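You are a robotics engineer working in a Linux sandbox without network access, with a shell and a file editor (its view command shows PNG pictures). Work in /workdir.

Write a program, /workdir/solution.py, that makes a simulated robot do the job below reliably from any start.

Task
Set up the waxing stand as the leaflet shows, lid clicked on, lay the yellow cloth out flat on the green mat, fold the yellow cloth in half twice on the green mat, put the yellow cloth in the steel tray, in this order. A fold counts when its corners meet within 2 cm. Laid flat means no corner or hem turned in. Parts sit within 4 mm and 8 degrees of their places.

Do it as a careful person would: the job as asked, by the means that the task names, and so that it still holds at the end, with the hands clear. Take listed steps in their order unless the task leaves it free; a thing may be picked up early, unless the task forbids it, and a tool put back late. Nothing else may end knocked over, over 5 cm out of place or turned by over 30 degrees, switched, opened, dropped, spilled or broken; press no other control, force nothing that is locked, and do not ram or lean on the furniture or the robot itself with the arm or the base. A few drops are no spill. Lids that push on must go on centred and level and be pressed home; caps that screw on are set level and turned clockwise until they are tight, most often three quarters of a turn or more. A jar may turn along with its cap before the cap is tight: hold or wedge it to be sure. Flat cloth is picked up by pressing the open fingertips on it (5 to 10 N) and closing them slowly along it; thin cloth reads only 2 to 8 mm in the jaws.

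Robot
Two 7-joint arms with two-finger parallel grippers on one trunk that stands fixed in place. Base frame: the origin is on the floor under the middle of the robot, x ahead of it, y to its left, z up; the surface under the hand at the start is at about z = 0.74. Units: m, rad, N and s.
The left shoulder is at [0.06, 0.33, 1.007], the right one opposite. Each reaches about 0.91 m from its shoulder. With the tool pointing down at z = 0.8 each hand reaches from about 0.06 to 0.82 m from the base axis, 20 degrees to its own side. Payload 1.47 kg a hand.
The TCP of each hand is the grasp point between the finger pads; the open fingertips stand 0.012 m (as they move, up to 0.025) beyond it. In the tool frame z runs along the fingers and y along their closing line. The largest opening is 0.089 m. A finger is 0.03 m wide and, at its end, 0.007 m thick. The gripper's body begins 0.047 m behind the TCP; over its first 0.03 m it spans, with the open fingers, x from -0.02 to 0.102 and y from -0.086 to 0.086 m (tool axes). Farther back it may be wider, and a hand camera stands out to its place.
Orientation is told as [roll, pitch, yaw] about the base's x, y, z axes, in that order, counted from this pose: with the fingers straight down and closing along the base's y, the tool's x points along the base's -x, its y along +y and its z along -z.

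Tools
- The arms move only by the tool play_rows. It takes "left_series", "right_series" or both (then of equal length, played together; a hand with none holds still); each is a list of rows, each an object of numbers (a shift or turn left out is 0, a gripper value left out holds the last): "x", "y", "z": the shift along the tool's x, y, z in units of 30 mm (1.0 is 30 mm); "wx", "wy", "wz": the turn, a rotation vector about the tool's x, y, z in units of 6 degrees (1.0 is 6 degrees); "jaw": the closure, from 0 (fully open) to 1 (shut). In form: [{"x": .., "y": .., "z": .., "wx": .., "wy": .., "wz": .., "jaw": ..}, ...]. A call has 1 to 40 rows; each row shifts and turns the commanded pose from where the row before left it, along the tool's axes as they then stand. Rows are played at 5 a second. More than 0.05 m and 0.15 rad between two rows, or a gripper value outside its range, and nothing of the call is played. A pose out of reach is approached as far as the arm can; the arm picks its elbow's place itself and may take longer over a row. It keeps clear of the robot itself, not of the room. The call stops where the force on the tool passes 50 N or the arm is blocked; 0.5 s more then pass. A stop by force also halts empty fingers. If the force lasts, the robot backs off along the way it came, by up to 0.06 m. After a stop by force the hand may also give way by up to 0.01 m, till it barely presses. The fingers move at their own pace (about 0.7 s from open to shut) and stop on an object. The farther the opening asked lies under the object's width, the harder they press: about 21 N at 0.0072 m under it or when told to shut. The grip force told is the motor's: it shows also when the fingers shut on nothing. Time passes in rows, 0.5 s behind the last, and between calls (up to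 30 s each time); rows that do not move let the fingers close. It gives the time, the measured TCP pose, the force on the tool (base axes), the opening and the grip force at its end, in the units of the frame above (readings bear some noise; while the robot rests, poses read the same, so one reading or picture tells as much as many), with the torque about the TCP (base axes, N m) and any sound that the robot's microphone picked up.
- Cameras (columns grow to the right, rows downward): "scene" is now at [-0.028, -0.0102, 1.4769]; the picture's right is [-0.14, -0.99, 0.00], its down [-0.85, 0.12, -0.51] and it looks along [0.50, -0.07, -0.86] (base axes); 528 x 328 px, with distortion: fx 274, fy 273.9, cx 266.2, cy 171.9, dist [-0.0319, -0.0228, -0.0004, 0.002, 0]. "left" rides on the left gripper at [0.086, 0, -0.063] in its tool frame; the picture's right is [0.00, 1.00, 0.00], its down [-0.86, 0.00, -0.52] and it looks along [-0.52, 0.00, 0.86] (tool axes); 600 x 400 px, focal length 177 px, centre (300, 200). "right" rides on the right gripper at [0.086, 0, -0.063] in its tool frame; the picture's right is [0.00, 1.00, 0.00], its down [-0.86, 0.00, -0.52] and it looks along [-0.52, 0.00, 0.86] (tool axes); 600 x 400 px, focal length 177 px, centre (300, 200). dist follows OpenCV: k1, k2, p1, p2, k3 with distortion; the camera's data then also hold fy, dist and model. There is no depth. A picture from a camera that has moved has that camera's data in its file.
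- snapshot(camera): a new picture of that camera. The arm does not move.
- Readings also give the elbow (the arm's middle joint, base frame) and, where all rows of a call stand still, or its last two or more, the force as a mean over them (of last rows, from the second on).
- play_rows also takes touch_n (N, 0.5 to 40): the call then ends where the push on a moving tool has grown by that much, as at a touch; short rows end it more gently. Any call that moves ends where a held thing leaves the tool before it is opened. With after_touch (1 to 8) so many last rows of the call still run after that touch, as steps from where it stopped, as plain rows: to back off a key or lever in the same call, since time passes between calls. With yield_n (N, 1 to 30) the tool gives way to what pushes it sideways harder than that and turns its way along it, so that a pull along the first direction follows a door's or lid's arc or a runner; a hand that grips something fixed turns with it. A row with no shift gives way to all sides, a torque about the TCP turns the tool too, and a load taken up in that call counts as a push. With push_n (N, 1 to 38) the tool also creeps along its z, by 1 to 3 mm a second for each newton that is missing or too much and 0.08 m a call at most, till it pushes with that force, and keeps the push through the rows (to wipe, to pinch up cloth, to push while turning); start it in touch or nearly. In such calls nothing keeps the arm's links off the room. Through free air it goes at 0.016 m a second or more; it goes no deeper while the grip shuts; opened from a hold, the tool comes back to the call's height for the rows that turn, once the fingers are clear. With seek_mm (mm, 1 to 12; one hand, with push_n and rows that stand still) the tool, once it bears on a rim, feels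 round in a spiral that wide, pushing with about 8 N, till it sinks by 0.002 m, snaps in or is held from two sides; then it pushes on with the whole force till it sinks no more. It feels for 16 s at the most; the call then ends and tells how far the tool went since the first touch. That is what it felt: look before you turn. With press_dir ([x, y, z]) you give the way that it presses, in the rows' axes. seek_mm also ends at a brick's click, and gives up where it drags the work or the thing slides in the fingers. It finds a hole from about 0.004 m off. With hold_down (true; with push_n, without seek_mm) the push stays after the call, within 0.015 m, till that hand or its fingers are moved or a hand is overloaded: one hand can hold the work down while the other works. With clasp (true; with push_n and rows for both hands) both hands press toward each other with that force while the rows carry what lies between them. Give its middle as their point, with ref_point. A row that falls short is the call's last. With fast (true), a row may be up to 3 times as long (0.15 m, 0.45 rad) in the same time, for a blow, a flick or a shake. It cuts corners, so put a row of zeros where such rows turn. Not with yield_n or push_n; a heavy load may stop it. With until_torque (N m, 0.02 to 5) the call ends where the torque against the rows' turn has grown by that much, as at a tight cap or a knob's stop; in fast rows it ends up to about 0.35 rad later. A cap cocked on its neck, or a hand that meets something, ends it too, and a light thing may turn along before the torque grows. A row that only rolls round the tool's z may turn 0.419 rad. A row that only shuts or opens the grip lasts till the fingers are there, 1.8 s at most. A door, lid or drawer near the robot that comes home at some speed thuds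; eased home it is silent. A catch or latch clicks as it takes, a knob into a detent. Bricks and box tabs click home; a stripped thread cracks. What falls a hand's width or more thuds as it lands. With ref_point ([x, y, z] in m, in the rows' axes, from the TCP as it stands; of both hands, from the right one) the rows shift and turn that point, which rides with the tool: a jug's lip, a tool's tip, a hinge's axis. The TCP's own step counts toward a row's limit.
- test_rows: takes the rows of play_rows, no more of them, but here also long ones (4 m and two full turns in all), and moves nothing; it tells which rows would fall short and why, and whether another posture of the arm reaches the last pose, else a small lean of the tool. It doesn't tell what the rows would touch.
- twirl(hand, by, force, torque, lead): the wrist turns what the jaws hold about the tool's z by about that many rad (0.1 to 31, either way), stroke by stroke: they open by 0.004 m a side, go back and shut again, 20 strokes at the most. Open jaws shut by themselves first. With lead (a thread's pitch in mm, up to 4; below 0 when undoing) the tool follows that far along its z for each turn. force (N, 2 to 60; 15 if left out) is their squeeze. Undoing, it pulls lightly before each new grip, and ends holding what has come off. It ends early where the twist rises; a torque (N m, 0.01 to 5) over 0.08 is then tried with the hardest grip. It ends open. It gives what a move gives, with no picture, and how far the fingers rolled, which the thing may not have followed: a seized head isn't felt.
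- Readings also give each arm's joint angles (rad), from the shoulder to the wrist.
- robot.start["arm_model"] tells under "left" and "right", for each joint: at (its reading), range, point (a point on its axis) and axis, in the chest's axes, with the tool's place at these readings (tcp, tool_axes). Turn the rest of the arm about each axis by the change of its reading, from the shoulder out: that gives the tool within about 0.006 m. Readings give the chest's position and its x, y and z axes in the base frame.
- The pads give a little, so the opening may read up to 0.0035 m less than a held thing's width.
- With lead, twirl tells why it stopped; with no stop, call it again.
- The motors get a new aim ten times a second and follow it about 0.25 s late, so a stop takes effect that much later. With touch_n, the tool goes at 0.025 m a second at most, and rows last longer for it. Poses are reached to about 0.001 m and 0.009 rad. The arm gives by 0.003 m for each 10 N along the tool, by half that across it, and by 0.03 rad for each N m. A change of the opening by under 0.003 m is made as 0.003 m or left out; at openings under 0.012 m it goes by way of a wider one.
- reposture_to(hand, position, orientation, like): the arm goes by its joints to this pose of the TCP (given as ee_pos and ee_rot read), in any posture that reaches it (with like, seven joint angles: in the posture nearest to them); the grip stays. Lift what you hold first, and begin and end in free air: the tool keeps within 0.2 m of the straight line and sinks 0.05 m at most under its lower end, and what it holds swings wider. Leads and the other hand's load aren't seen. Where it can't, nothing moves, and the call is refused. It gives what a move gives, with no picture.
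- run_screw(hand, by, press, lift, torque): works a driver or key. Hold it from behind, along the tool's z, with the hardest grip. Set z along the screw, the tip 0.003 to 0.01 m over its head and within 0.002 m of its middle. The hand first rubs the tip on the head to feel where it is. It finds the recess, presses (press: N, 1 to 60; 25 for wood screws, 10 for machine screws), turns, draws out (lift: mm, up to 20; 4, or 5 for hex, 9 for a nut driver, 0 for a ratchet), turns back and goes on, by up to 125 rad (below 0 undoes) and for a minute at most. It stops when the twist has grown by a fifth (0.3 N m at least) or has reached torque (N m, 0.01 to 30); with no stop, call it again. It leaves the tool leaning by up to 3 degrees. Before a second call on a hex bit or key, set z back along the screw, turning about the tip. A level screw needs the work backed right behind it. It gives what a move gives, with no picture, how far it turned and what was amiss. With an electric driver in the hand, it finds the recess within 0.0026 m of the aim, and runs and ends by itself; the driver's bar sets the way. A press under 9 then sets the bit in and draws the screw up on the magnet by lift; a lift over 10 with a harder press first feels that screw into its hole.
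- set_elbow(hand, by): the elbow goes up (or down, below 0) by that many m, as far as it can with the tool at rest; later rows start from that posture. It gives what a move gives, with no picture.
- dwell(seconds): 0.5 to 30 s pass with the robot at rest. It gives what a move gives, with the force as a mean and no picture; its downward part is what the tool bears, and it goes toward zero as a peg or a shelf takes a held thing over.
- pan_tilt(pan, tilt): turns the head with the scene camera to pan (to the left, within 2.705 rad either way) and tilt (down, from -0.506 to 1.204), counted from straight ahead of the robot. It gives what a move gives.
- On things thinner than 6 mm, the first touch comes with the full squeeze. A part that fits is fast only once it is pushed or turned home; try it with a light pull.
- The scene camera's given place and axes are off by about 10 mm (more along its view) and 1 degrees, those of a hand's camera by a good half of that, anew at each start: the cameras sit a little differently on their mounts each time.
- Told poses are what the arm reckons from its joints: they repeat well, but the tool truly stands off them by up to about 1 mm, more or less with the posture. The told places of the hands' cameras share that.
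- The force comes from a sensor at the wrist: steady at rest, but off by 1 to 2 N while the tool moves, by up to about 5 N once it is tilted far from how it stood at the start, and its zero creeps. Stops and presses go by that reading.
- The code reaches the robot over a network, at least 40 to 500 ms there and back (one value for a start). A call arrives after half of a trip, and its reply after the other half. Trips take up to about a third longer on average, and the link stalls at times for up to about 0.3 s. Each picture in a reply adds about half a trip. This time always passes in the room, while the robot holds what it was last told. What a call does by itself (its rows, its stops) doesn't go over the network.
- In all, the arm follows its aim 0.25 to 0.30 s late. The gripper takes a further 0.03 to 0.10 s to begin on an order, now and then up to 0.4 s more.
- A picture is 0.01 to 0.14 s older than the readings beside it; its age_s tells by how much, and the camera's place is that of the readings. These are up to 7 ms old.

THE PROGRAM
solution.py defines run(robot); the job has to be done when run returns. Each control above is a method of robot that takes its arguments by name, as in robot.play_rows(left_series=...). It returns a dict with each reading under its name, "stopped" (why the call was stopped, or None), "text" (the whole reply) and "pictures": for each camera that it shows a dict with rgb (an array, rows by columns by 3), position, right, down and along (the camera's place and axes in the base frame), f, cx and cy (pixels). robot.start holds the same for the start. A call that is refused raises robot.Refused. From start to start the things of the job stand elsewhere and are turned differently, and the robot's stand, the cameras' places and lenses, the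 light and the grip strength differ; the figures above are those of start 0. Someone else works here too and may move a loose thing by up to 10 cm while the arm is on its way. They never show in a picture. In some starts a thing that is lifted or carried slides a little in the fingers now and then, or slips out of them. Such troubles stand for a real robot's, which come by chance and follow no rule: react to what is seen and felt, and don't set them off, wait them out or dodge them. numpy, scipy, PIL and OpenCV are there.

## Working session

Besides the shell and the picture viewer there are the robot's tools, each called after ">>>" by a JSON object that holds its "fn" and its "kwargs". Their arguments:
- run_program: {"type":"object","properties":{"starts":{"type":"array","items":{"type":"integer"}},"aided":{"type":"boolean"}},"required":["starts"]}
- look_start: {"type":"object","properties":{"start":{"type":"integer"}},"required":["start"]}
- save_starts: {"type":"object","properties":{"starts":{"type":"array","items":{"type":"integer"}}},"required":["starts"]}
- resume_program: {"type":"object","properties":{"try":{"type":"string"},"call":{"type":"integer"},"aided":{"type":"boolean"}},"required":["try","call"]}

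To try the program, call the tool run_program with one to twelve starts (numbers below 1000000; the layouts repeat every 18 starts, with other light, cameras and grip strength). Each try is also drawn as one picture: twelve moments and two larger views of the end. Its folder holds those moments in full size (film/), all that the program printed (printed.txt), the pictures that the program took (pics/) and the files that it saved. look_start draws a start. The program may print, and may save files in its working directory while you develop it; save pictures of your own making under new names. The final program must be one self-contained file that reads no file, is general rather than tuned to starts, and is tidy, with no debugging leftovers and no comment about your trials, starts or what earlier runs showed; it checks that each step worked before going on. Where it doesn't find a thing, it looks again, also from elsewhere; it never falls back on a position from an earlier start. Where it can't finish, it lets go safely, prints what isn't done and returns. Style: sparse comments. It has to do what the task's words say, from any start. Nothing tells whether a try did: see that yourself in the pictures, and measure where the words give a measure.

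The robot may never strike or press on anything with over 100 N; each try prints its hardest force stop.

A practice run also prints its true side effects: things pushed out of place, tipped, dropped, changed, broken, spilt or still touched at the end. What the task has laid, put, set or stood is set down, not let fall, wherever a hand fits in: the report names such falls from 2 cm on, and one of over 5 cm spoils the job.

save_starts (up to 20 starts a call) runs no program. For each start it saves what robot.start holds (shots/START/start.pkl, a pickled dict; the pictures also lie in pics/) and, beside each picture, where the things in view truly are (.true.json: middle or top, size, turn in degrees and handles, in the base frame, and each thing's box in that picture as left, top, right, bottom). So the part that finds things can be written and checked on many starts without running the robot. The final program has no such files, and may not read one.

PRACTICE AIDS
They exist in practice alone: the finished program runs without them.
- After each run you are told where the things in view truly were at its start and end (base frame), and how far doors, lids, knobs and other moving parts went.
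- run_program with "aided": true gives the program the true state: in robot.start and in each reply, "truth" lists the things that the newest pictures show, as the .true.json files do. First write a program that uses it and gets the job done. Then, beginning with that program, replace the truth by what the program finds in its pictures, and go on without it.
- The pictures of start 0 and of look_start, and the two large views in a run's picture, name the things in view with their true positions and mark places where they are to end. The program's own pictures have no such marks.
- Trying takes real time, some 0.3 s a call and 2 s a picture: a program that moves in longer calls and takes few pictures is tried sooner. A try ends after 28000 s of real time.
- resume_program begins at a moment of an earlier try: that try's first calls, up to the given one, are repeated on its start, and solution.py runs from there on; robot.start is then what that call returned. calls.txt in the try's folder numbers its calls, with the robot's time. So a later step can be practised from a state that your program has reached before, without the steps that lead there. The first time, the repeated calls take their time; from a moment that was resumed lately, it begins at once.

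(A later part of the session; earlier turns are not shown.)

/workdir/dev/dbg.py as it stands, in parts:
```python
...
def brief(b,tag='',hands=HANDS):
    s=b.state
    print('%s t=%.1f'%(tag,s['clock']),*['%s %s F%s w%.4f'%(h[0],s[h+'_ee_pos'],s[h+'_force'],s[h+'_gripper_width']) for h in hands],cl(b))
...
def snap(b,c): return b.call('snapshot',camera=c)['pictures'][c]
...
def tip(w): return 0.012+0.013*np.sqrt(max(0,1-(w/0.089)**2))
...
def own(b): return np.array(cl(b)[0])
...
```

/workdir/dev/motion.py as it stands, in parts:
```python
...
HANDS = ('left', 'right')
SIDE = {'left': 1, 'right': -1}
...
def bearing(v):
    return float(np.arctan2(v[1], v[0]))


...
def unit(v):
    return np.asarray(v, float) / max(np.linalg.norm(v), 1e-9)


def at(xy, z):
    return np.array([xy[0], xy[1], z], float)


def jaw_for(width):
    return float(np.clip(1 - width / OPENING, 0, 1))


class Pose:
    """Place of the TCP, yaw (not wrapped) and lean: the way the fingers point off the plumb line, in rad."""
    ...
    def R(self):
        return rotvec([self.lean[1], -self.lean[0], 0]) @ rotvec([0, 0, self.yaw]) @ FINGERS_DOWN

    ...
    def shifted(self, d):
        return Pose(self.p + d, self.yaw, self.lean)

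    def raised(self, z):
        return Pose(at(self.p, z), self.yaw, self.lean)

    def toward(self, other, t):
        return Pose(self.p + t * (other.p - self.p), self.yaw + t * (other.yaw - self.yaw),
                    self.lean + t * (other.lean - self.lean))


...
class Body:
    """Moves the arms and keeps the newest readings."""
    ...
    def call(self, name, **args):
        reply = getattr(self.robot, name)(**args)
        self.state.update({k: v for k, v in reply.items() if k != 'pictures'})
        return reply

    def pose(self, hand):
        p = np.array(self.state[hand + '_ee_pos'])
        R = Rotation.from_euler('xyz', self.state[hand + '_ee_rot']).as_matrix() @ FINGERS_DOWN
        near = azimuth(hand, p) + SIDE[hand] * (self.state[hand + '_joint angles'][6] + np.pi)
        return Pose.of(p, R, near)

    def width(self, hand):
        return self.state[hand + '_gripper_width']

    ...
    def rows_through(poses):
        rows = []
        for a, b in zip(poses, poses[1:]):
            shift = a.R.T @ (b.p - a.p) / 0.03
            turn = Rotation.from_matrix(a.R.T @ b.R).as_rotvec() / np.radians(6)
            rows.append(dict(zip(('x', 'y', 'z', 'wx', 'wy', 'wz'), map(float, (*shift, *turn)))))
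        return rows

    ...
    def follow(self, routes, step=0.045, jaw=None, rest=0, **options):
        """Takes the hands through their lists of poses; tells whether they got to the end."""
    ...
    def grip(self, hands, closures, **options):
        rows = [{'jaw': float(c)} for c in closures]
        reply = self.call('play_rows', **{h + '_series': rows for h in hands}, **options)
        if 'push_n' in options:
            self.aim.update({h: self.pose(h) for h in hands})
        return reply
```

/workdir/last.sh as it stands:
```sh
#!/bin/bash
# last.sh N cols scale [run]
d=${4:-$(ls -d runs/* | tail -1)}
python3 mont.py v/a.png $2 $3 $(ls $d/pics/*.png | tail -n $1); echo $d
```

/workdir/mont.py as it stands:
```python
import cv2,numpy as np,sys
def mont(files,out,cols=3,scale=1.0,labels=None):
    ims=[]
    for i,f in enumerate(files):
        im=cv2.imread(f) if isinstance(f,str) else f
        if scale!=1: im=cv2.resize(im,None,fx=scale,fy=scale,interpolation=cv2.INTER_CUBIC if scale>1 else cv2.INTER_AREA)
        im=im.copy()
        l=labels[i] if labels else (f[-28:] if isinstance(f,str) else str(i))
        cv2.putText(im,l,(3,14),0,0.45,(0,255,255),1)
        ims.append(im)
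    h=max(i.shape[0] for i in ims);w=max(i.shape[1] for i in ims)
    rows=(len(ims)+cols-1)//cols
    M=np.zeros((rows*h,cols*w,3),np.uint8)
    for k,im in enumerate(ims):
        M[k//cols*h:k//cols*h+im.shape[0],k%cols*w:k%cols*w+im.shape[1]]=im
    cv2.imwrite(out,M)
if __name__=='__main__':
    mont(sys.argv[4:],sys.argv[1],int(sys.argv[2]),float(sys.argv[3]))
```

View /workdir/v/a.png

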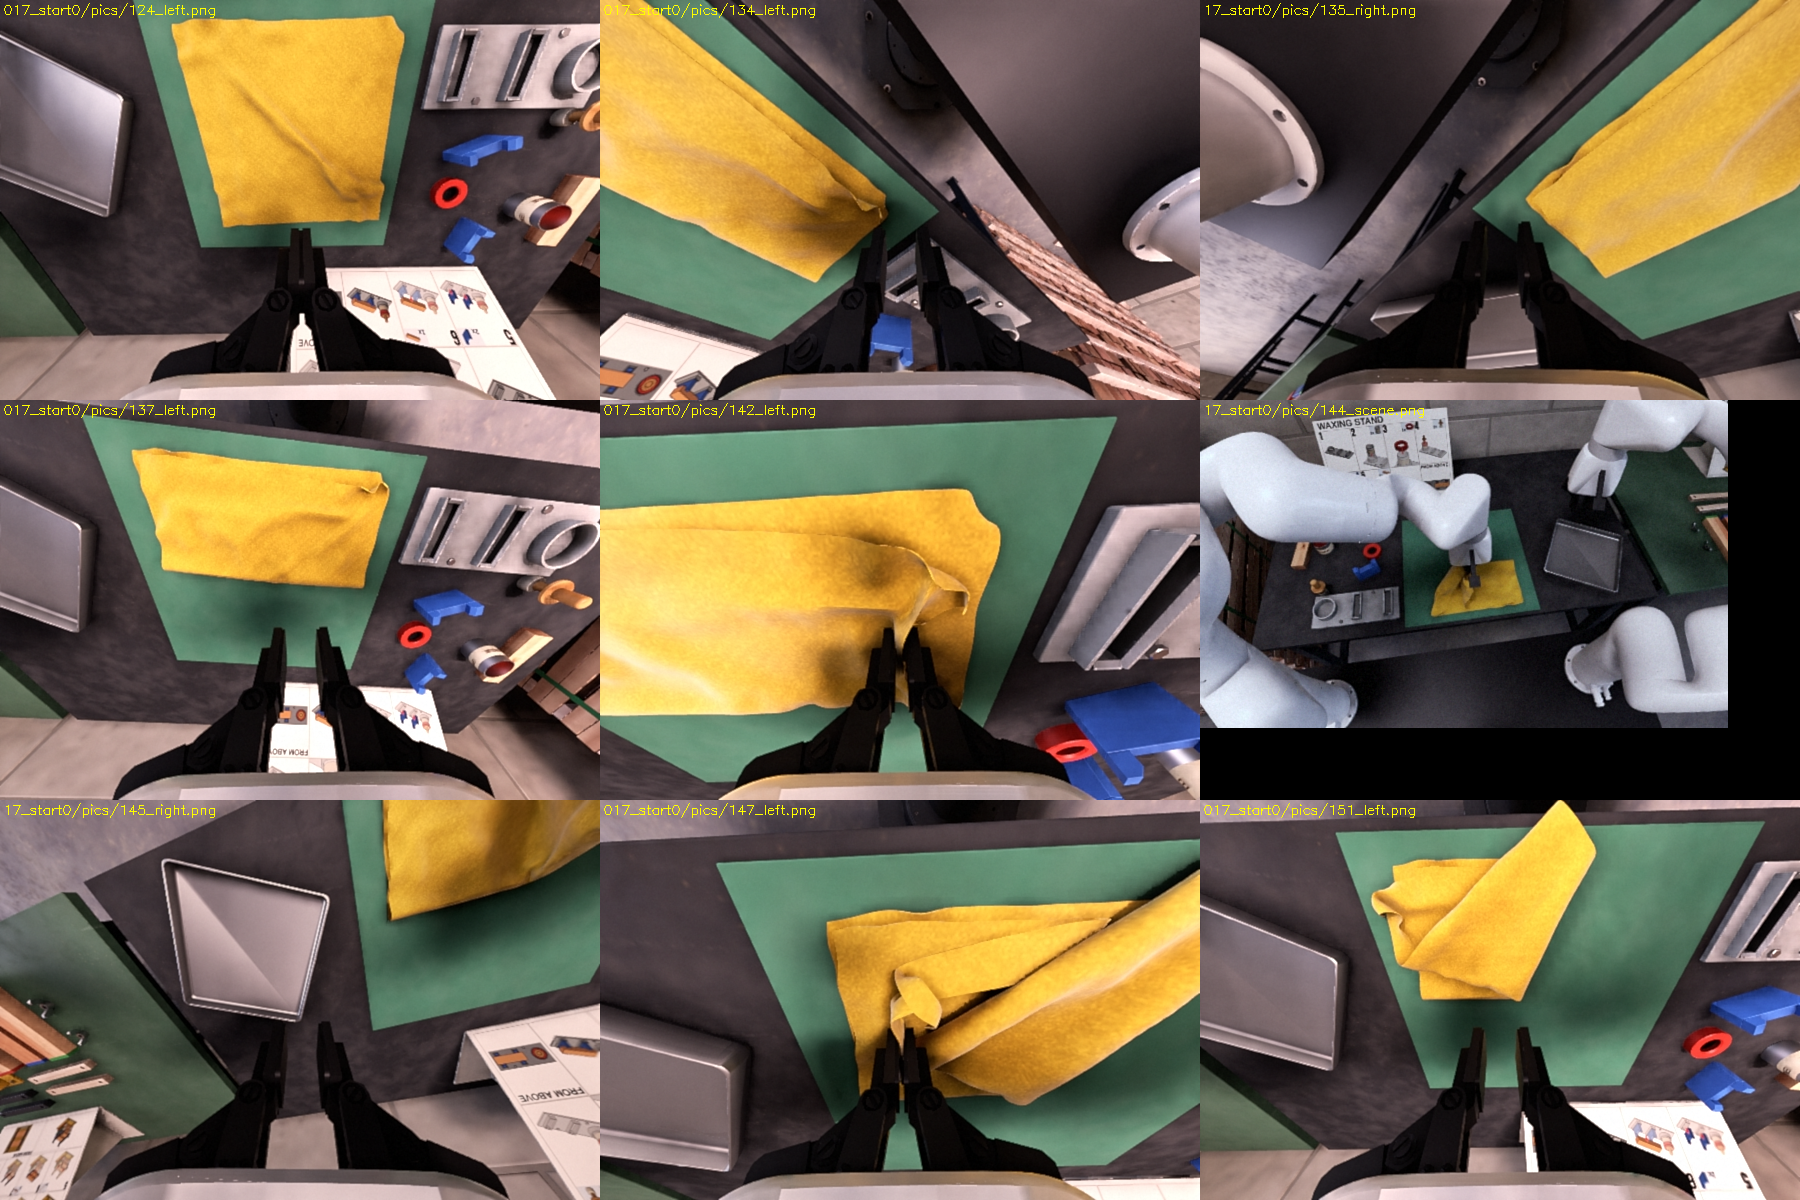

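```bash
cd /workdir; cat >> dev/dbg.py <<'EOF'

def gaps(b):
    c=own(b);print('   gaps',[round(1000*np.linalg.norm(c[i]-c[j])) for i,j in((0,3),(1,2),(0,1),(2,3),(0,2),(1,3))])
def arch(A,Z,z0,slope=0.7,top=0.085):
    X=np.linalg.norm(Z.p[:2]-A.p[:2])
    return [A.toward(Z,s).raised(z0+min(top,slope*X*min(s,1-s))) for s in (0.1,0.3,0.5,0.7,0.85,1)]
def gpinch(b,spec,push=6,n=8,zt=0.745,high=0.81):
    """spec[h]=dict(pt=edge point, ins=inward, yaw, w0, out=outer pad's place inside the edge, k, tilt=outer finger lower, lean)"""
    hs=list(spec);P={};J={}
    for h,s in spec.items():
        w0=s['w0'];J[h]=jaw_for(w0);t=s.get('tilt',0)
        L=t*s['ins']+s.get('lean',np.zeros(2))
        xy=s['pt']+(s['out']+w0/2)*s['ins']-L*tip(w0)
        z=zt+0.005+tip(w0)+abs(t)*w0/2+0.015*np.linalg.norm(s.get('lean',0))
        P[h]=Pose(at(xy,z),s['yaw'],L)
    b.follow({h:[P[h].raised(high),P[h]] for h in hs},jaw=J)
    b.call('play_rows',**{h+'_series':[dict(jaw=J[h])]*7 for h in hs},push_n=push);b.aim.update({h:b.pose(h) for h in hs})
    brief(b,'pressed',hs)
    series={}
    for h,s in spec.items():
        d=b.aim[h].R.T@at((s['k']-0.5)*s['w0']*s['ins'],0)/n/0.03
        series[h+'_series']=[dict(x=float(d[0]),y=float(d[1]),z=float(d[2]),jaw=float(j)) for j in np.linspace(J[h],1,n+1)[1:]]+[dict(jaw=1.)]*2
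    b.call('play_rows',**series,push_n=push);b.aim.update({h:b.pose(h) for h in hs})
    brief(b,'pinched',hs)
EOF
cat dev/motion.py dev/dbg.py > solution.py; cat >> solution.py <<'EOF'
def run(robot):
    b=Body(robot);t=time.time()
    c=own(b)[:,:2]
    u=unit(c[0]+c[3]-c[1]-c[2]);v=np.array([-u[1],u[0]])
    spec={'left':dict(pt=c[1]+0.02*v,ins=u,yaw=bearing(v),w0=0.055,out=0.004,k=0.5),
          'right':dict(pt=c[0]+0.02*v,ins=-u,yaw=bearing(v),w0=0.045,out=0.004,k=0.5)}
    b.follow({h:[Pose(at(s['pt']+0.03*s['ins'],0.9),s['yaw'])] for h,s in spec.items()})
    gpinch(b,spec,push=8)
    snap(b,'left');snap(b,'right')
    b.follow({h:[b.aim[h].shifted(at(0.03*s['ins'],0.05))] for h,s in spec.items()},step=0.02);brief(b);gaps(b)
    snap(b,'left');snap(b,'right')
    print(time.time()-t)
EOF
```

```text
(no output)
```

>>> {"fn": "resume_program", "kwargs": {"try": "runs/017_start0", "call": 106, "aided": true}}

```text
start 0: the program ran to its end; ended at 182 s after 9 calls; force stops 0; side effects: wax cloth is still touched; picture: runs/018_start0/film.png
truly, at the start (base frame, m): wax pot middle [0.537, 0.386, 0.769], turned -16.0 degrees; felt dauber middle [0.383, 0.382, 0.777], turned -5.0 degrees; billet rest middle [0.43, 0.245, 0.767], turned 23.0 degrees; billet rest middle [0.6, 0.287, 0.767], turned -104.0 degrees; sample billet middle [0.55, 0.465, 0.752], turned 175.0 degrees; pot lid middle [0.51, 0.237, 0.748], turned -161.0 degrees; yellow cloth middle [0.429, -0.445, 0.763], its own corners [[0.423, -0.402, 0.745], [0.339, -0.497, 0.774], [0.42, -0.467, 0.774], [0.565, -0.412, 0.741]], 28% lying open; green mat top [0.435, -0.055, 0.743], turned -90.0 degrees; wax tray top [0.403, -0.431, 0.744], turned -117.0 degrees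; steel tray middle [0.403, -0.431, 0.752], turned -117.0 degrees; leaflet middle [0.789, 0.153, 0.873], turned -90.0 degrees
truly, at the end (base frame, m): wax pot middle [0.537, 0.386, 0.769], turned -16.0 degrees; felt dauber middle [0.383, 0.382, 0.777], turned -5.0 degrees; billet rest middle [0.43, 0.245, 0.767], turned 23.0 degrees; billet rest middle [0.6, 0.287, 0.767], turned -104.0 degrees; sample billet middle [0.55, 0.465, 0.752], turned 175.0 degrees; pot lid middle [0.51, 0.237, 0.748], turned -161.0 degrees; yellow cloth middle [0.337, -0.053, 0.754], its own corners [[0.257, -0.195, 0.744], [0.277, 0.089, 0.744], [0.272, 0.04, 0.804], [0.277, -0.159, 0.789]], 48% lying open; green mat top [0.435, -0.055, 0.743], turned -90.0 degrees; wax tray top [0.397, -0.435, 0.744], turned -118.0 degrees; steel tray middle [0.397, -0.435, 0.752], turned -118.0 degrees
pressed t=175.9 l [0.2951, 0.0575, 0.7664] F[-1.9, 1.5, 7.8] w0.0556 r [0.2876, -0.1785, 0.7677] F[-1.1, -0.9, 7.5] w0.0451 ([[0.266, -0.204, 0.743], [0.276, 0.09, 0.743], [0.276, 0.096, 0.757], [0.27, -0.2, 0.745]], 0.49, 0.757)
   >> play_rows ['stopped in row 7 (right hand): the held thing left the tool; the commanded pose is now the measured one']
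pinched t=179.7 l [0.2963, 0.0545, 0.7697] F[0.0, -1.7, 0.9] w0.0071 r [0.2886, -0.1756, 0.77] F[0.8, 0.4, 2.0] w0.0067 ([[0.26, -0.191, 0.746], [0.277, 0.089, 0.744], [0.278, 0.069, 0.758], [0.274, -0.18, 0.744]], 0.49, 0.76)
 t=181.3 l [0.2953, 0.0248, 0.8201] F[0.1, 0.1, 0.2] w0.0063 r [0.2891, -0.1463, 0.82] F[0.2, -0.2, -0.5] w0.0057 ([[0.257, -0.195, 0.744], [0.277, 0.089, 0.744], [0.272, 0.041, 0.804], [0.277, -0.16, 0.79]], 0.47, 0.812)
   gaps [61, 77, 285, 202, 244, 253]
26.411406993865967
```

```bash
cd /workdir; ./last.sh 4 2 1
```

```text
runs/018_start0
```

View /workdir/v/a.png

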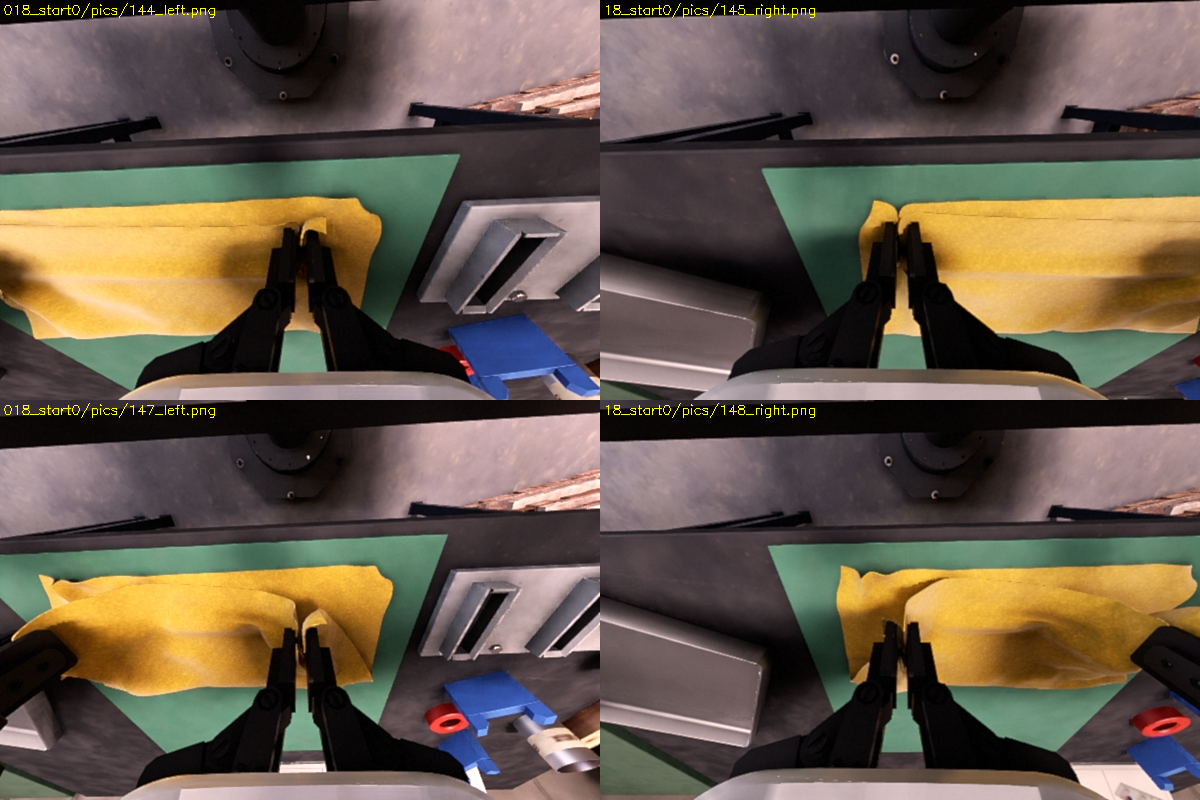

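```bash
cd /workdir; cat > dev/lay.py <<'EOF'
import json,glob,numpy as np
for s in range(18):
    T={}
    for f in glob.glob(f'shots/{s}/pics/*.true.json'):
        d=json.load(open(f))
        d=d['things'] if isinstance(d,dict) and 'things' in d else d
        for t in d:
            p=t.get('middle') or t.get('top')
            T[(t['name'],tuple(p))]=t
    def g(n): return [(k[1][0],k[1][1],int(t.get('turned',t.get('turn',0)) or 0)) for k,t in T.items() if k[0]==n]
    print(s,'mat',g('green mat'),'tray',g('steel tray'),'leaf',g('leaflet'))
EOF
python3 dev/lay.py; head -c 900 shots/0/pics/000_scene.true.json
```

```text
{"time_s": 0.0, "things": [{"name": "wax pot", "centre": [0.537, 0.386, 0.769], "size": [0.05, 0.05, 0.058], "yaw": -16.0, "tilt": 0, "foot_top_z": [0.74, 0.798], "box": [113, 134, 136, 157]}, {"name": "felt dauber", "centre": [0.383, 0.382, 0.777], "size": [0.04, 0.04, 0.074], "yaw": -5.0, "tilt": 0, "foot_top_z": [0.74, 0.814], "box": [110, 180, 129, 196]}, {"name": "billet rest", "centre": [0.43, 0.245, 0.767], "size": [0.016, 0.07, 0.054], "yaw": 23.0, "tilt": 0, "foot_top_z": [0.74, 0.794], "box": [152, 158, 181, 182]}, {"name": "billet rest", "centre": [0.6, 0.287, 0.767], "size": [0.016, 0.07, 0.054], "yaw": -104.0, "tilt": 0, "foot_top_z": [0.74, 0.794], "box": [149, 115, 165, 141]}, {"name": "sample billet", "centre": [0.55, 0.465, 0.752], "size": [0.14, 0.04, 0.024], "yaw": 175.0, "tilt": 0, "foot_top_z": [0.74, 0.764], "box": [91, 130, 116, 170]}, {"name": "pot lid", "centre":Traceback (most recent call last):
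  File "/workdir/dev/lay.py", line 9, in <module>
    T[(t['name'],tuple(p))]=t
                 ~~~~~^^^
TypeError: 'NoneType' object is not iterable
```

```bash
cd /workdir; python3 -c "
import json
for t in json.load(open('shots/0/pics/000_scene.true.json'))['things']: print(t)"; cat > dev/lay.py <<'EOF'
import json,glob,numpy as np
def things(s):
    T={}
    for f in glob.glob(f'/workdir/shots/{s}/pics/*.true.json'):
        for t in json.load(open(f))['things']:
            p=t.get('centre') or t.get('top_centre') or t.get('top')
            T[(t['name'],tuple(p))]=dict(t,p=p)
    return list(T.values())
if __name__=='__main__':
  for s in range(18):
    T=things(s)
    def g(n): return [(t['p'][0],t['p'][1],int(t['yaw'])) for t in T if t['name']==n]
    print(s,'mat',g('green mat'),'tray',g('steel tray'),'leaf',g('leaflet'))
EOF
python3 dev/lay.py
```

```text
{'name': 'wax pot', 'centre': [0.537, 0.386, 0.769], 'size': [0.05, 0.05, 0.058], 'yaw': -16.0, 'tilt': 0, 'foot_top_z': [0.74, 0.798], 'box': [113, 134, 136, 157]}
{'name': 'felt dauber', 'centre': [0.383, 0.382, 0.777], 'size': [0.04, 0.04, 0.074], 'yaw': -5.0, 'tilt': 0, 'foot_top_z': [0.74, 0.814], 'box': [110, 180, 129, 196]}
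{'name': 'billet rest', 'centre': [0.43, 0.245, 0.767], 'size': [0.016, 0.07, 0.054], 'yaw': 23.0, 'tilt': 0, 'foot_top_z': [0.74, 0.794], 'box': [152, 158, 181, 182]}
{'name': 'billet rest', 'centre': [0.6, 0.287, 0.767], 'size': [0.016, 0.07, 0.054], 'yaw': -104.0, 'tilt': 0, 'foot_top_z': [0.74, 0.794], 'box': [149, 115, 165, 141]}
{'name': 'sample billet', 'centre': [0.55, 0.465, 0.752], 'size': [0.14, 0.04, 0.024], 'yaw': 175.0, 'tilt': 0, 'foot_top_z': [0.74, 0.764], 'box': [91, 130, 116, 170]}
{'name': 'pot lid', 'centre': [0.51, 0.237, 0.748], 'size': [0.056, 0.056, 0.016], 'yaw': -161.0, 'tilt': 0, 'foot_top_z': [0.74, 0.756], 'box': [163, 144, 182, 160]}
{'name': 'yellow cloth', 'centre': [0.429, -0.445, 0.763], 'corners': [[0.565, -0.412, 0.741], [0.341, -0.397, 0.745], [0.337, -0.497, 0.763], [0.469, -0.527, 0.769]], 'top_z': 0.8, 'own_corners': [[0.423, -0.402, 0.745], [0.339, -0.497, 0.774], [0.42, -0.467, 0.774], [0.565, -0.412, 0.741]], 'lies_open': 0.28, 'box': [356, 115, 412, 175]}
{'name': 'green mat', 'top': [0.435, -0.055, 0.743], 'size': [0.39, 0.39], 'yaw': -90.0}
{'name': 'wax tray', 'top': [0.403, -0.431, 0.744], 'size': [0.214, 0.214], 'yaw': -117.0}
{'name': 'steel tray', 'centre': [0.403, -0.431, 0.752], 'size': [0.22, 0.22, 0.025], 'yaw': -117.0, 'tilt': 0, 'foot_top_z': [0.74, 0.765], 'box': [342, 118, 420, 193]}
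{'name': 'leaflet', 'centre': [0.789, 0.153, 0.873], 'size': [0.42, 0.193, 0.265], 'yaw': -90.0, 'tilt': 0, 'foot_top_z': [0.74, 1.005], 'box': [143, 8, 256, 113]}
0 mat [(0.435, -0.055, -90)] tray [(0.403, -0.431, -117)] leaf [(0.789, 0.153, -90)]
1 mat [(0.585, 0.045, -90)] tray [(0.551, -0.322, -67)] leaf []
2 mat [(0.535, 0.045, -90)] tray [(0.56, -0.314, -72)] leaf []
3 mat [(0.485, 0.095, -90)] tray [(0.454, -0.261, -84)] leaf [(0.832, 0.356, -86)]
4 mat [(0.435, -0.055, -90)] tray [(0.377, -0.396, -95)] leaf [(0.807, 0.193, -91)]
5 mat [(0.535, 0.045, -90)] tray [(0.581, -0.278, -90)] leaf []
6 mat [(0.435, -0.055, -90)] tray [(0.471, -0.431, -104)] leaf [(0.794, 0.258, -89)]
7 mat [(0.535, 0.045, -90)] tray [(0.565, -0.333, -93)] leaf []
8 mat [(0.485, -0.005, -90)] tray [(0.535, -0.368, -72)] leaf []
9 mat [(0.385, -0.105, -90)] tray [(0.418, -0.461, -98)] leaf [(0.729, 0.172, -80)]
10 mat [(0.535, -0.005, -90)] tray [(0.466, -0.368, -91)] leaf []
11 mat [(0.585, -0.055, -90)] tray [(0.612, -0.422, -66)] leaf []
12 mat [(0.535, -0.055, -90)] tray [(0.592, -0.426, -53)] leaf []
13 mat [(0.385, -0.205, -90)] tray [(0.385, -0.585, -110)] leaf [(0.706, 0.082, -84)]
14 mat [(0.585, -0.055, -90)] tray [(0.563, -0.409, -71)] leaf []
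15 mat [(0.635, -0.005, -90)] tray [] leaf []
16 mat [(0.585, -0.055, -90)] tray [(0.55, -0.413, -103)] leaf []
17 mat [(0.685, -0.055, -90)] tray [] leaf []
```

```bash
cd /workdir; cat >> dev/dbg.py <<'EOF'
def shut(b,hs,push=None):
    for i in range(2):
        if max(b.width(h) for h in hs)>0.004:
            b.grip(hs,[1,1],**({'push_n':push} if push else {}));brief(b,'reshut',hs)
EOF
cat dev/motion.py dev/dbg.py > solution.py; cat >> solution.py <<'EOF'
def run(robot):
    b=Body(robot);t=time.time()
    c=own(b)[:,:2];mid=c.mean(0);s=0.028
    src={'left':c[2],'right':c[3]};dst={'left':c[1],'right':c[0]}
    D={h:unit(mid-src[h]) for h in HANDS};E={h:unit(mid-dst[h]) for h in HANDS}
    Y={h:2.356*SIDE[h] for h in HANDS}
    b.follow({h:[Pose([0.5,-0.05+0.16*SIDE[h],0.95],1.0*SIDE[h]),Pose(at(src[h],0.85),Y[h])] for h in HANDS})
    gpinch(b,{h:dict(pt=src[h],ins=D[h],yaw=Y[h],w0=0.042,out=-0.012,k=1.0,tilt=0.08) for h in HANDS},push=5,zt=0.743);shut(b,HANDS,5)
    snap(b,'left');snap(b,'right')
    A={h:b.aim[h] for h in HANDS};brief(b)
    if min(b.width(h) for h in HANDS)<0.001: return
    Z={h:Pose(at(dst[h]+(s+0.010)*E[h],0.776),0.785*SIDE[h]) for h in HANDS}
    b.follow({h:arch(A[h],Z[h],0.778) for h in HANDS},step=0.025);brief(b);gaps(b)
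    b.grip(HANDS,[jaw_for(0.02)]);brief(b)
    b.follow({h:[Z[h].shifted(at(-0.04*E[h],0)),Z[h].shifted(at(-0.04*E[h],0.05))] for h in HANDS},step=0.012);brief(b);gaps(b)
    snap(b,'left');snap(b,'right')
    c=own(b)[:,:2];dst={'left':c[1],'right':c[0]}
    gpinch(b,{h:dict(pt=dst[h],ins=E[h],yaw=0.785*SIDE[h],w0=0.055,out=-0.008,k=1.0,tilt=0.1) for h in HANDS},push=6,zt=0.743);shut(b,HANDS,6)
    snap(b,'left');snap(b,'right')
    b.follow({h:[b.aim[h].shifted([0,-0.03*SIDE[h],0.05])] for h in HANDS},step=0.02);brief(b);gaps(b)
    snap(b,'left');snap(b,'right')
    print(time.time()-t)
EOF
```

```text
(no output)
```

>>> {"fn": "resume_program", "kwargs": {"try": "runs/014_start0", "call": 95, "aided": true}}

```text
start 0: the program ran to its end; ended at 159 s after 6 calls; force stops 0; side effects: wax cloth is still touched; picture: runs/019_start0/film.png
truly, at the start (base frame, m): wax pot middle [0.537, 0.386, 0.769], turned -16.0 degrees; felt dauber middle [0.383, 0.382, 0.777], turned -5.0 degrees; billet rest middle [0.43, 0.245, 0.767], turned 23.0 degrees; billet rest middle [0.6, 0.287, 0.767], turned -104.0 degrees; sample billet middle [0.55, 0.465, 0.752], turned 175.0 degrees; pot lid middle [0.51, 0.237, 0.748], turned -161.0 degrees; yellow cloth middle [0.429, -0.445, 0.763], its own corners [[0.423, -0.402, 0.745], [0.339, -0.497, 0.774], [0.42, -0.467, 0.774], [0.565, -0.412, 0.741]], 28% lying open; green mat top [0.435, -0.055, 0.743], turned -90.0 degrees; wax tray top [0.403, -0.431, 0.744], turned -117.0 degrees; steel tray middle [0.403, -0.431, 0.752], turned -117.0 degrees; leaflet middle [0.789, 0.153, 0.873], turned -90.0 degrees
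truly, at the end (base frame, m): wax pot middle [0.537, 0.386, 0.769], turned -16.0 degrees; felt dauber middle [0.383, 0.382, 0.777], turned -5.0 degrees; billet rest middle [0.43, 0.245, 0.767], turned 23.0 degrees; billet rest middle [0.6, 0.287, 0.767], turned -104.0 degrees; sample billet middle [0.55, 0.465, 0.752], turned 175.0 degrees; pot lid middle [0.51, 0.237, 0.748], turned -161.0 degrees; yellow cloth middle [0.416, -0.045, 0.745], its own corners [[0.268, -0.204, 0.748], [0.276, 0.089, 0.744], [0.546, 0.094, 0.744], [0.55, -0.167, 0.759]], 92% lying open; green mat top [0.435, -0.055, 0.743], turned -90.0 degrees; wax tray top [0.397, -0.435, 0.744], turned -118.0 degrees; leaflet middle [0.789, 0.153, 0.873], turned -90.0 degrees; steel tray middle [0.397, -0.435, 0.752], turned -118.0 degrees
pressed t=156.2 l [0.5601, 0.1107, 0.7683] F[-1.3, 1.8, 5.1] w0.0416 r [0.5659, -0.1811, 0.7681] F[-0.4, -1.3, 4.9] w0.0424 ([[0.268, -0.204, 0.748], [0.276, 0.089, 0.744], [0.565, 0.117, 0.748], [0.571, -0.186, 0.758]], 0.94, 0.761)
pinched t=158.8 l [0.5466, 0.0954, 0.7681] F[0.1, 3.0, 6.1] w0.0000 r [0.5513, -0.1671, 0.7682] F[2.6, -1.4, 3.8] w0.0017 ([[0.268, -0.204, 0.748], [0.276, 0.089, 0.744], [0.546, 0.094, 0.744], [0.55, -0.167, 0.759]], 0.92, 0.763)
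 t=158.8 l [0.5466, 0.0954, 0.7681] F[0.1, 3.0, 6.1] w0.0000 r [0.5513, -0.1671, 0.7682] F[2.6, -1.4, 3.8] w0.0017 ([[0.268, -0.204, 0.748], [0.276, 0.089, 0.744], [0.546, 0.094, 0.744], [0.55, -0.167, 0.759]], 0.92, 0.763)
```

```bash
cd /workdir; cat > crop.py <<'EOF'
import sys,glob,cv2
from mont import mont
# crop.py N cols [x0 y0 x1 y1 scale]
n,cols=int(sys.argv[1]),int(sys.argv[2])
box=list(map(int,sys.argv[3:7])) if len(sys.argv)>6 else [150,100,450,330]
sc=float(sys.argv[7]) if len(sys.argv)>7 else 1.5
d=sys.argv[8] if len(sys.argv)>8 else sorted(glob.glob('runs/*'))[-1]
fs=sorted(glob.glob(d+'/pics/*.png'))[-n:]
mont([cv2.imread(f)[box[1]:box[3],box[0]:box[2]] for f in fs],'v/a.png',cols,sc,[f[-14:] for f in fs])
EOF
python3 crop.py 8 4
```

```text
(no output)
```

View /workdir/v/a.png

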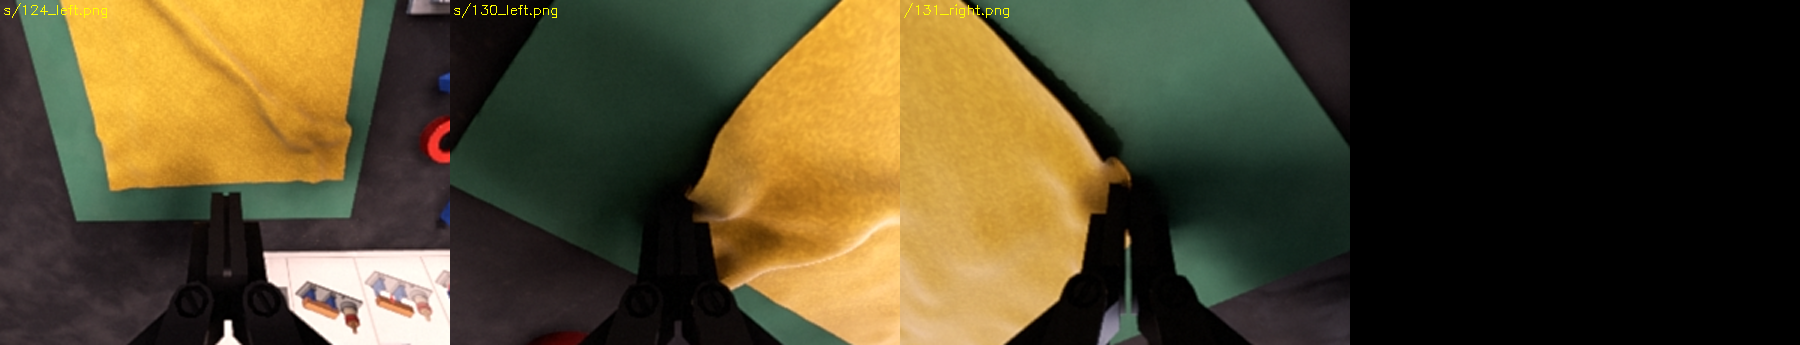

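```bash
cd /workdir; sed -i 's/k=1.0,tilt=0.08/k=1.0,tilt=0.0/; s/k=1.0,tilt=0.1)/k=1.0,tilt=0.02)/' solution.py
```

```text
(no output)
```

>>> {"fn": "resume_program", "kwargs": {"try": "runs/014_start0", "call": 95, "aided": true}}

```text
start 0: the program ran to its end; ended at 180 s after 20 calls; force stops 1, the hardest at 50 N; side effects: wax cloth is still touched; picture: runs/020_start0/film.png
truly, at the start (base frame, m): wax pot middle [0.537, 0.386, 0.769], turned -16.0 degrees; felt dauber middle [0.383, 0.382, 0.777], turned -5.0 degrees; billet rest middle [0.43, 0.245, 0.767], turned 23.0 degrees; billet rest middle [0.6, 0.287, 0.767], turned -104.0 degrees; sample billet middle [0.55, 0.465, 0.752], turned 175.0 degrees; pot lid middle [0.51, 0.237, 0.748], turned -161.0 degrees; yellow cloth middle [0.429, -0.445, 0.763], its own corners [[0.423, -0.402, 0.745], [0.339, -0.497, 0.774], [0.42, -0.467, 0.774], [0.565, -0.412, 0.741]], 28% lying open; green mat top [0.435, -0.055, 0.743], turned -90.0 degrees; wax tray top [0.403, -0.431, 0.744], turned -117.0 degrees; steel tray middle [0.403, -0.431, 0.752], turned -117.0 degrees; leaflet middle [0.789, 0.153, 0.873], turned -90.0 degrees
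truly, at the end (base frame, m): felt dauber middle [0.383, 0.382, 0.777], turned -5.0 degrees; billet rest middle [0.43, 0.245, 0.767], turned 23.0 degrees; billet rest middle [0.6, 0.287, 0.767], turned -104.0 degrees; pot lid middle [0.51, 0.237, 0.748], turned -161.0 degrees; yellow cloth middle [0.336, -0.054, 0.76], its own corners [[0.283, -0.152, 0.805], [0.296, 0.04, 0.795], [0.296, 0.039, 0.792], [0.287, -0.156, 0.814]], 40% lying open; green mat top [0.435, -0.055, 0.743], turned -90.0 degrees; steel tray middle [0.397, -0.435, 0.752], turned -118.0 degrees
0 l [0.5465, 0.0944, 0.7684] F[-0.3, 1.8, 5.3] w0.0017 r [0.5514, -0.1666, 0.7685] F[2.3, -1.7, 5.5] w0.0017 ([[0.268, -0.204, 0.748], [0.276, 0.089, 0.744], [0.547, 0.094, 0.749], [0.55, -0.167, 0.768]], 0.93, 0.768)
 t=159.0 l [0.5465, 0.0944, 0.7684] F[-0.3, 1.8, 5.3] w0.0017 r [0.5514, -0.1666, 0.7685] F[2.3, -1.7, 5.5] w0.0017 ([[0.268, -0.204, 0.748], [0.276, 0.089, 0.744], [0.547, 0.094, 0.749], [0.55, -0.167, 0.768]], 0.93, 0.768)
 t=163.0 l [0.302, 0.0621, 0.7751] F[0.1, 0.0, -0.3] w0.0017 r [0.2916, -0.1755, 0.7762] F[0.5, -0.2, 0.3] w0.0017 ([[0.265, -0.203, 0.75], [0.276, 0.089, 0.744], [0.301, 0.062, 0.755], [0.293, -0.177, 0.776]], 0.49, 0.776)
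   gaps [46, 38, 292, 240, 267, 268]
 t=164.3 l [0.3021, 0.0621, 0.7751] F[0.4, 0.1, -0.1] w0.0195 r [0.2915, -0.1757, 0.7761] F[0.5, -0.1, 0.0] w0.0195 ([[0.265, -0.203, 0.749], [0.276, 0.089, 0.744], [0.293, 0.066, 0.758], [0.287, -0.183, 0.775]], 0.51, 0.775)
 t=166.7 l [0.2733, 0.0893, 0.8233] F[0.1, -0.2, -0.2] w0.0195 r [0.2648, -0.2048, 0.8252] F[0.5, -0.2, 0.2] w0.0195 ([[0.265, -0.204, 0.751], [0.276, 0.089, 0.744], [0.289, 0.077, 0.747], [0.273, -0.193, 0.747]], 0.51, 0.768)
   gaps [14, 18, 293, 270, 282, 282]
pressed t=170.2 l [0.2881, 0.0743, 0.7663] F[-1.8, -0.5, 5.9] w0.0556 r [0.2765, -0.1881, 0.7655] F[0.7, -0.9, 3.7] w0.0548 ([[0.265, -0.203, 0.752], [0.276, 0.089, 0.744], [0.289, 0.076, 0.746], [0.273, -0.193, 0.747]], 0.51, 0.768)
   >> play_rows ['stops so far: 1, the hardest at 50 N', 'stopped in row 4 (right hand): the force on the tool passed its limit at 50 N (the readings are from after the stop); the commanded pose is now the measured one']
pinched t=171.6 l [0.2942, 0.0688, 0.7695] F[0.1, -0.4, 1.5] w0.0256 r [0.2831, -0.1815, 0.7686] F[-1.0, 0.6, 4.4] w0.0273 ([[0.277, -0.192, 0.753], [0.29, 0.077, 0.748], [0.291, 0.076, 0.745], [0.276, -0.191, 0.756]], 0.49, 0.769)
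   >> play_rows ['stops so far: 1, the hardest at 50 N']
reshut t=177.5 l [0.2964, 0.0662, 0.769] F[0.5, -2.0, 7.3] w0.0036 r [0.2836, -0.1804, 0.769] F[2.4, 1.2, 2.3] w0.0027 ([[0.284, -0.181, 0.756], [0.298, 0.068, 0.749], [0.298, 0.067, 0.745], [0.288, -0.185, 0.765]], 0.46, 0.765)
   >> play_rows ['stops so far: 1, the hardest at 50 N']
 t=179.2 l [0.294, 0.0388, 0.8153] F[0.2, 0.0, -0.3] w0.0032 r [0.2827, -0.1521, 0.818] F[0.6, -0.2, 0.0] w0.0027 ([[0.282, -0.152, 0.805], [0.295, 0.041, 0.795], [0.295, 0.039, 0.792], [0.287, -0.156, 0.814]], 0.4, 0.814)
   gaps [11, 4, 194, 196, 192, 198]
63.8244526386261
```

```bash
cd /workdir; python3 crop.py 8 4
```

```text
(no output)
```

View /workdir/v/a.png

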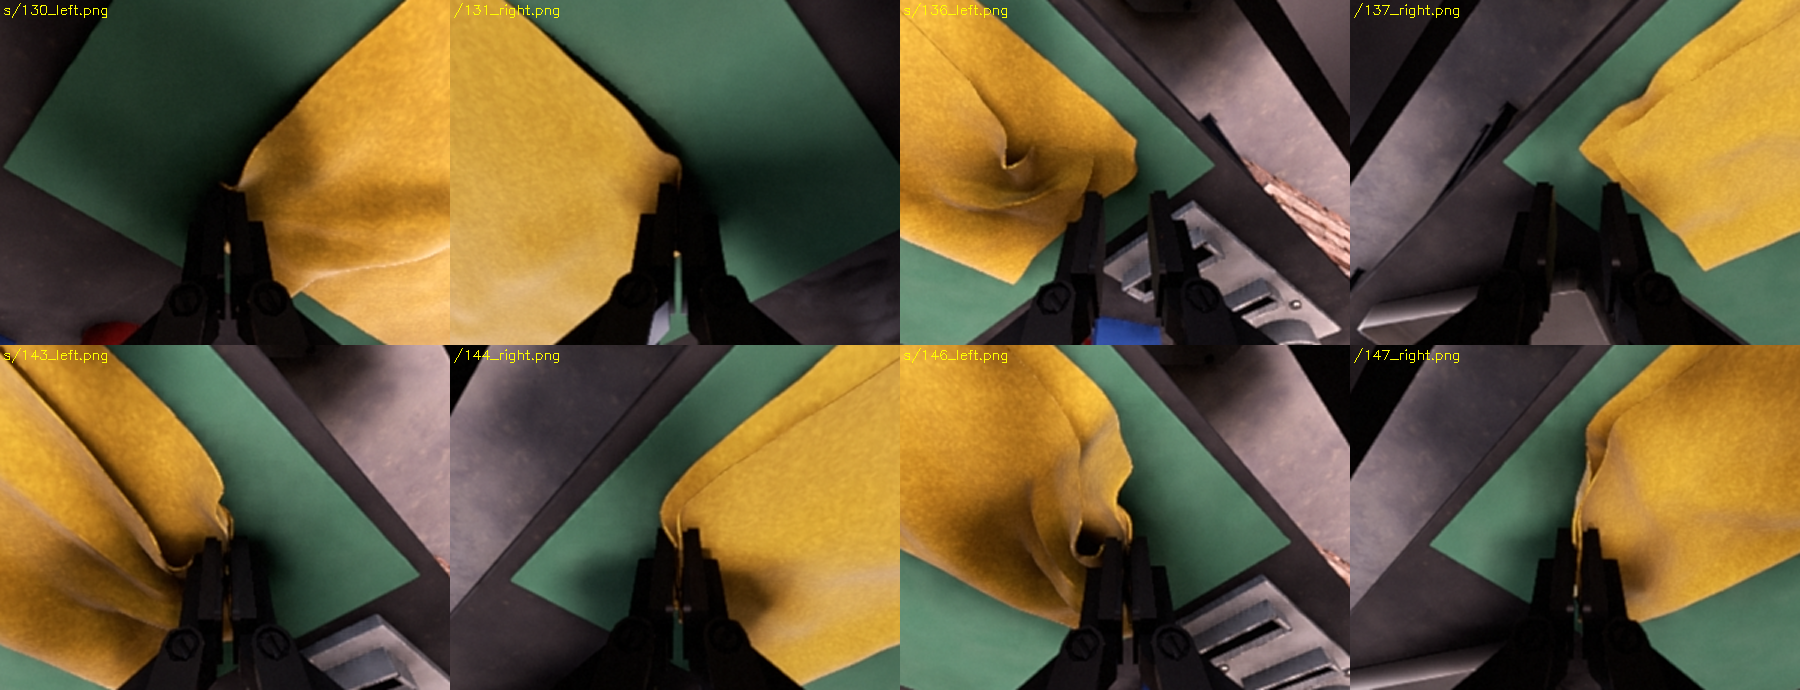

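```bash
cd /workdir; cat >> dev/dbg.py <<'EOF'
def probe(b,routes,step=0.2):
    series={}
    for h,r in routes.items():
        series[h+'_series']=b.rows_through([b.aim[h]]+list(r))
    o=b.robot.test_rows(**series)
    return o
EOF
cat dev/motion.py dev/dbg.py > solution.py; cat >> solution.py <<'EOF'
def run(robot):
    b=Body(robot);t=time.time()
    mx,my=0.435,-0.055
    b.follow({'left':[Pose([0.35,0.25,0.95],0.785)],'right':[Pose([0.5,-0.25,0.95],-np.pi)]})
    brief(b)
    for lean in (0,0.15,0.3,0.45):
        x0=mx-0.17+0.02;x1=mx-0.02-0.016;yl=my-0.015+0.15-0.024;yr=my-0.015-0.15+0.024
        L=[];Rr=[]
        for s in (0,0,0.25,0.5,0.75,1):
            y=yl+s*(yr-yl);z=0.775+0.085*min(1,3*min(s,1-s))
            L.append(Pose([x0,y,z],0.785-1.57*s,[0,-lean]));Rr.append(Pose([x1,y,z],-np.pi,[0,lean]))
        Rr[0]=Rr[0].shifted([0,-0.2,0.05])
        t0=time.time();o=probe(b,{'left':L,'right':Rr})
        print(lean,time.time()-t0,{k:v for k,v in o.items() if k not in b.state},o['text'][:900])
EOF
```

```text
(no output)
```

>>> {"fn": "run_program", "kwargs": {"starts": [0], "aided": true}}

```text
start 0: the program ran to its end; ended at 6 s after 5 calls; force stops 0; side effects: none; picture: runs/021_start0/film.png
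truly, at the start (base frame, m): wax pot middle [0.537, 0.386, 0.769], turned -16.0 degrees; felt dauber middle [0.383, 0.382, 0.777], turned -5.0 degrees; billet rest middle [0.43, 0.245, 0.767], turned 23.0 degrees; billet rest middle [0.6, 0.287, 0.767], turned -104.0 degrees; sample billet middle [0.55, 0.465, 0.752], turned 175.0 degrees; pot lid middle [0.51, 0.237, 0.748], turned -161.0 degrees; yellow cloth middle [0.429, -0.445, 0.763], its own corners [[0.423, -0.402, 0.745], [0.339, -0.497, 0.774], [0.42, -0.467, 0.774], [0.565, -0.412, 0.741]], 28% lying open; green mat top [0.435, -0.055, 0.743], turned -90.0 degrees; wax tray top [0.403, -0.431, 0.744], turned -117.0 degrees; steel tray middle [0.403, -0.431, 0.752], turned -117.0 degrees; leaflet middle [0.789, 0.153, 0.873], turned -90.0 degrees
truly, at the end (base frame, m): wax pot middle [0.537, 0.386, 0.769], turned -16.0 degrees; felt dauber middle [0.383, 0.382, 0.777], turned -5.0 degrees; billet rest middle [0.43, 0.245, 0.767], turned 23.0 degrees; billet rest middle [0.6, 0.287, 0.767], turned -104.0 degrees; sample billet middle [0.55, 0.465, 0.752], turned 175.0 degrees; pot lid middle [0.51, 0.237, 0.748], turned -161.0 degrees; yellow cloth middle [0.429, -0.445, 0.763], its own corners [[0.423, -0.402, 0.745], [0.339, -0.497, 0.774], [0.42, -0.467, 0.774], [0.565, -0.412, 0.741]], 28% lying open; green mat top [0.435, -0.055, 0.743], turned -90.0 degrees; wax tray top [0.403, -0.431, 0.744], turned -117.0 degrees; steel tray middle [0.403, -0.431, 0.752], turned -117.0 degrees
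 t=5.4 l [0.3497, 0.2501, 0.9513] F[0.3, -0.3, 0.0] w0.0888 r [0.5007, -0.2497, 0.949] F[0.0, 0.2, 0.1] w0.0888 ([[0.423, -0.402, 0.745], [0.339, -0.497, 0.774], [0.42, -0.467, 0.774], [0.565, -0.412, 0.741]], 0.28, 0.8)
0 0.8649508953094482 {'left hand would fall short': 'row 3 (row 3: the arm would meet the other arm; short by 0.081 m and 0.349 rad; another posture of the arm reaches the last pose)'} left hand would fall short: row 3 (row 3: the arm would meet the other arm; short by 0.081 m and 0.349 rad; another posture of the arm reaches the last pose)
0.15 0.48105716705322266 {'left hand would fall short': 'row 6 (row 6: the arm would meet the other arm; short by 0.051 m and 0.209 rad; another posture of the arm reaches the last pose)'} left hand would fall short: row 6 (row 6: the arm would meet the other arm; short by 0.051 m and 0.209 rad; another posture of the arm reaches the last pose)
0.3 0.20756220817565918 {'every row is in reach': ''} every row is in reach
0.45 0.18831396102905273 {'every row is in reach': ''} every row is in reach
```

```bash
cd /workdir; cat $(ls -d runs/* | tail -1)/printed.txt
```

```text
 t=5.4 l [0.3497, 0.2501, 0.9513] F[0.3, -0.3, 0.0] w0.0888 r [0.5007, -0.2497, 0.949] F[0.0, 0.2, 0.1] w0.0888 ([[0.423, -0.402, 0.745], [0.339, -0.497, 0.774], [0.42, -0.467, 0.774], [0.565, -0.412, 0.741]], 0.28, 0.8)
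0 0.8649508953094482 {'left hand would fall short': 'row 3 (row 3: the arm would meet the other arm; short by 0.081 m and 0.349 rad; another posture of the arm reaches the last pose)'} left hand would fall short: row 3 (row 3: the arm would meet the other arm; short by 0.081 m and 0.349 rad; another posture of the arm reaches the last pose)
0.15 0.48105716705322266 {'left hand would fall short': 'row 6 (row 6: the arm would meet the other arm; short by 0.051 m and 0.209 rad; another posture of the arm reaches the last pose)'} left hand would fall short: row 6 (row 6: the arm would meet the other arm; short by 0.051 m and 0.209 rad; another posture of the arm reaches the last pose)
0.3 0.20756220817565918 {'every row is in reach': ''} every row is in reach
0.45 0.18831396102905273 {'every row is in reach': ''} every row is in reach
```

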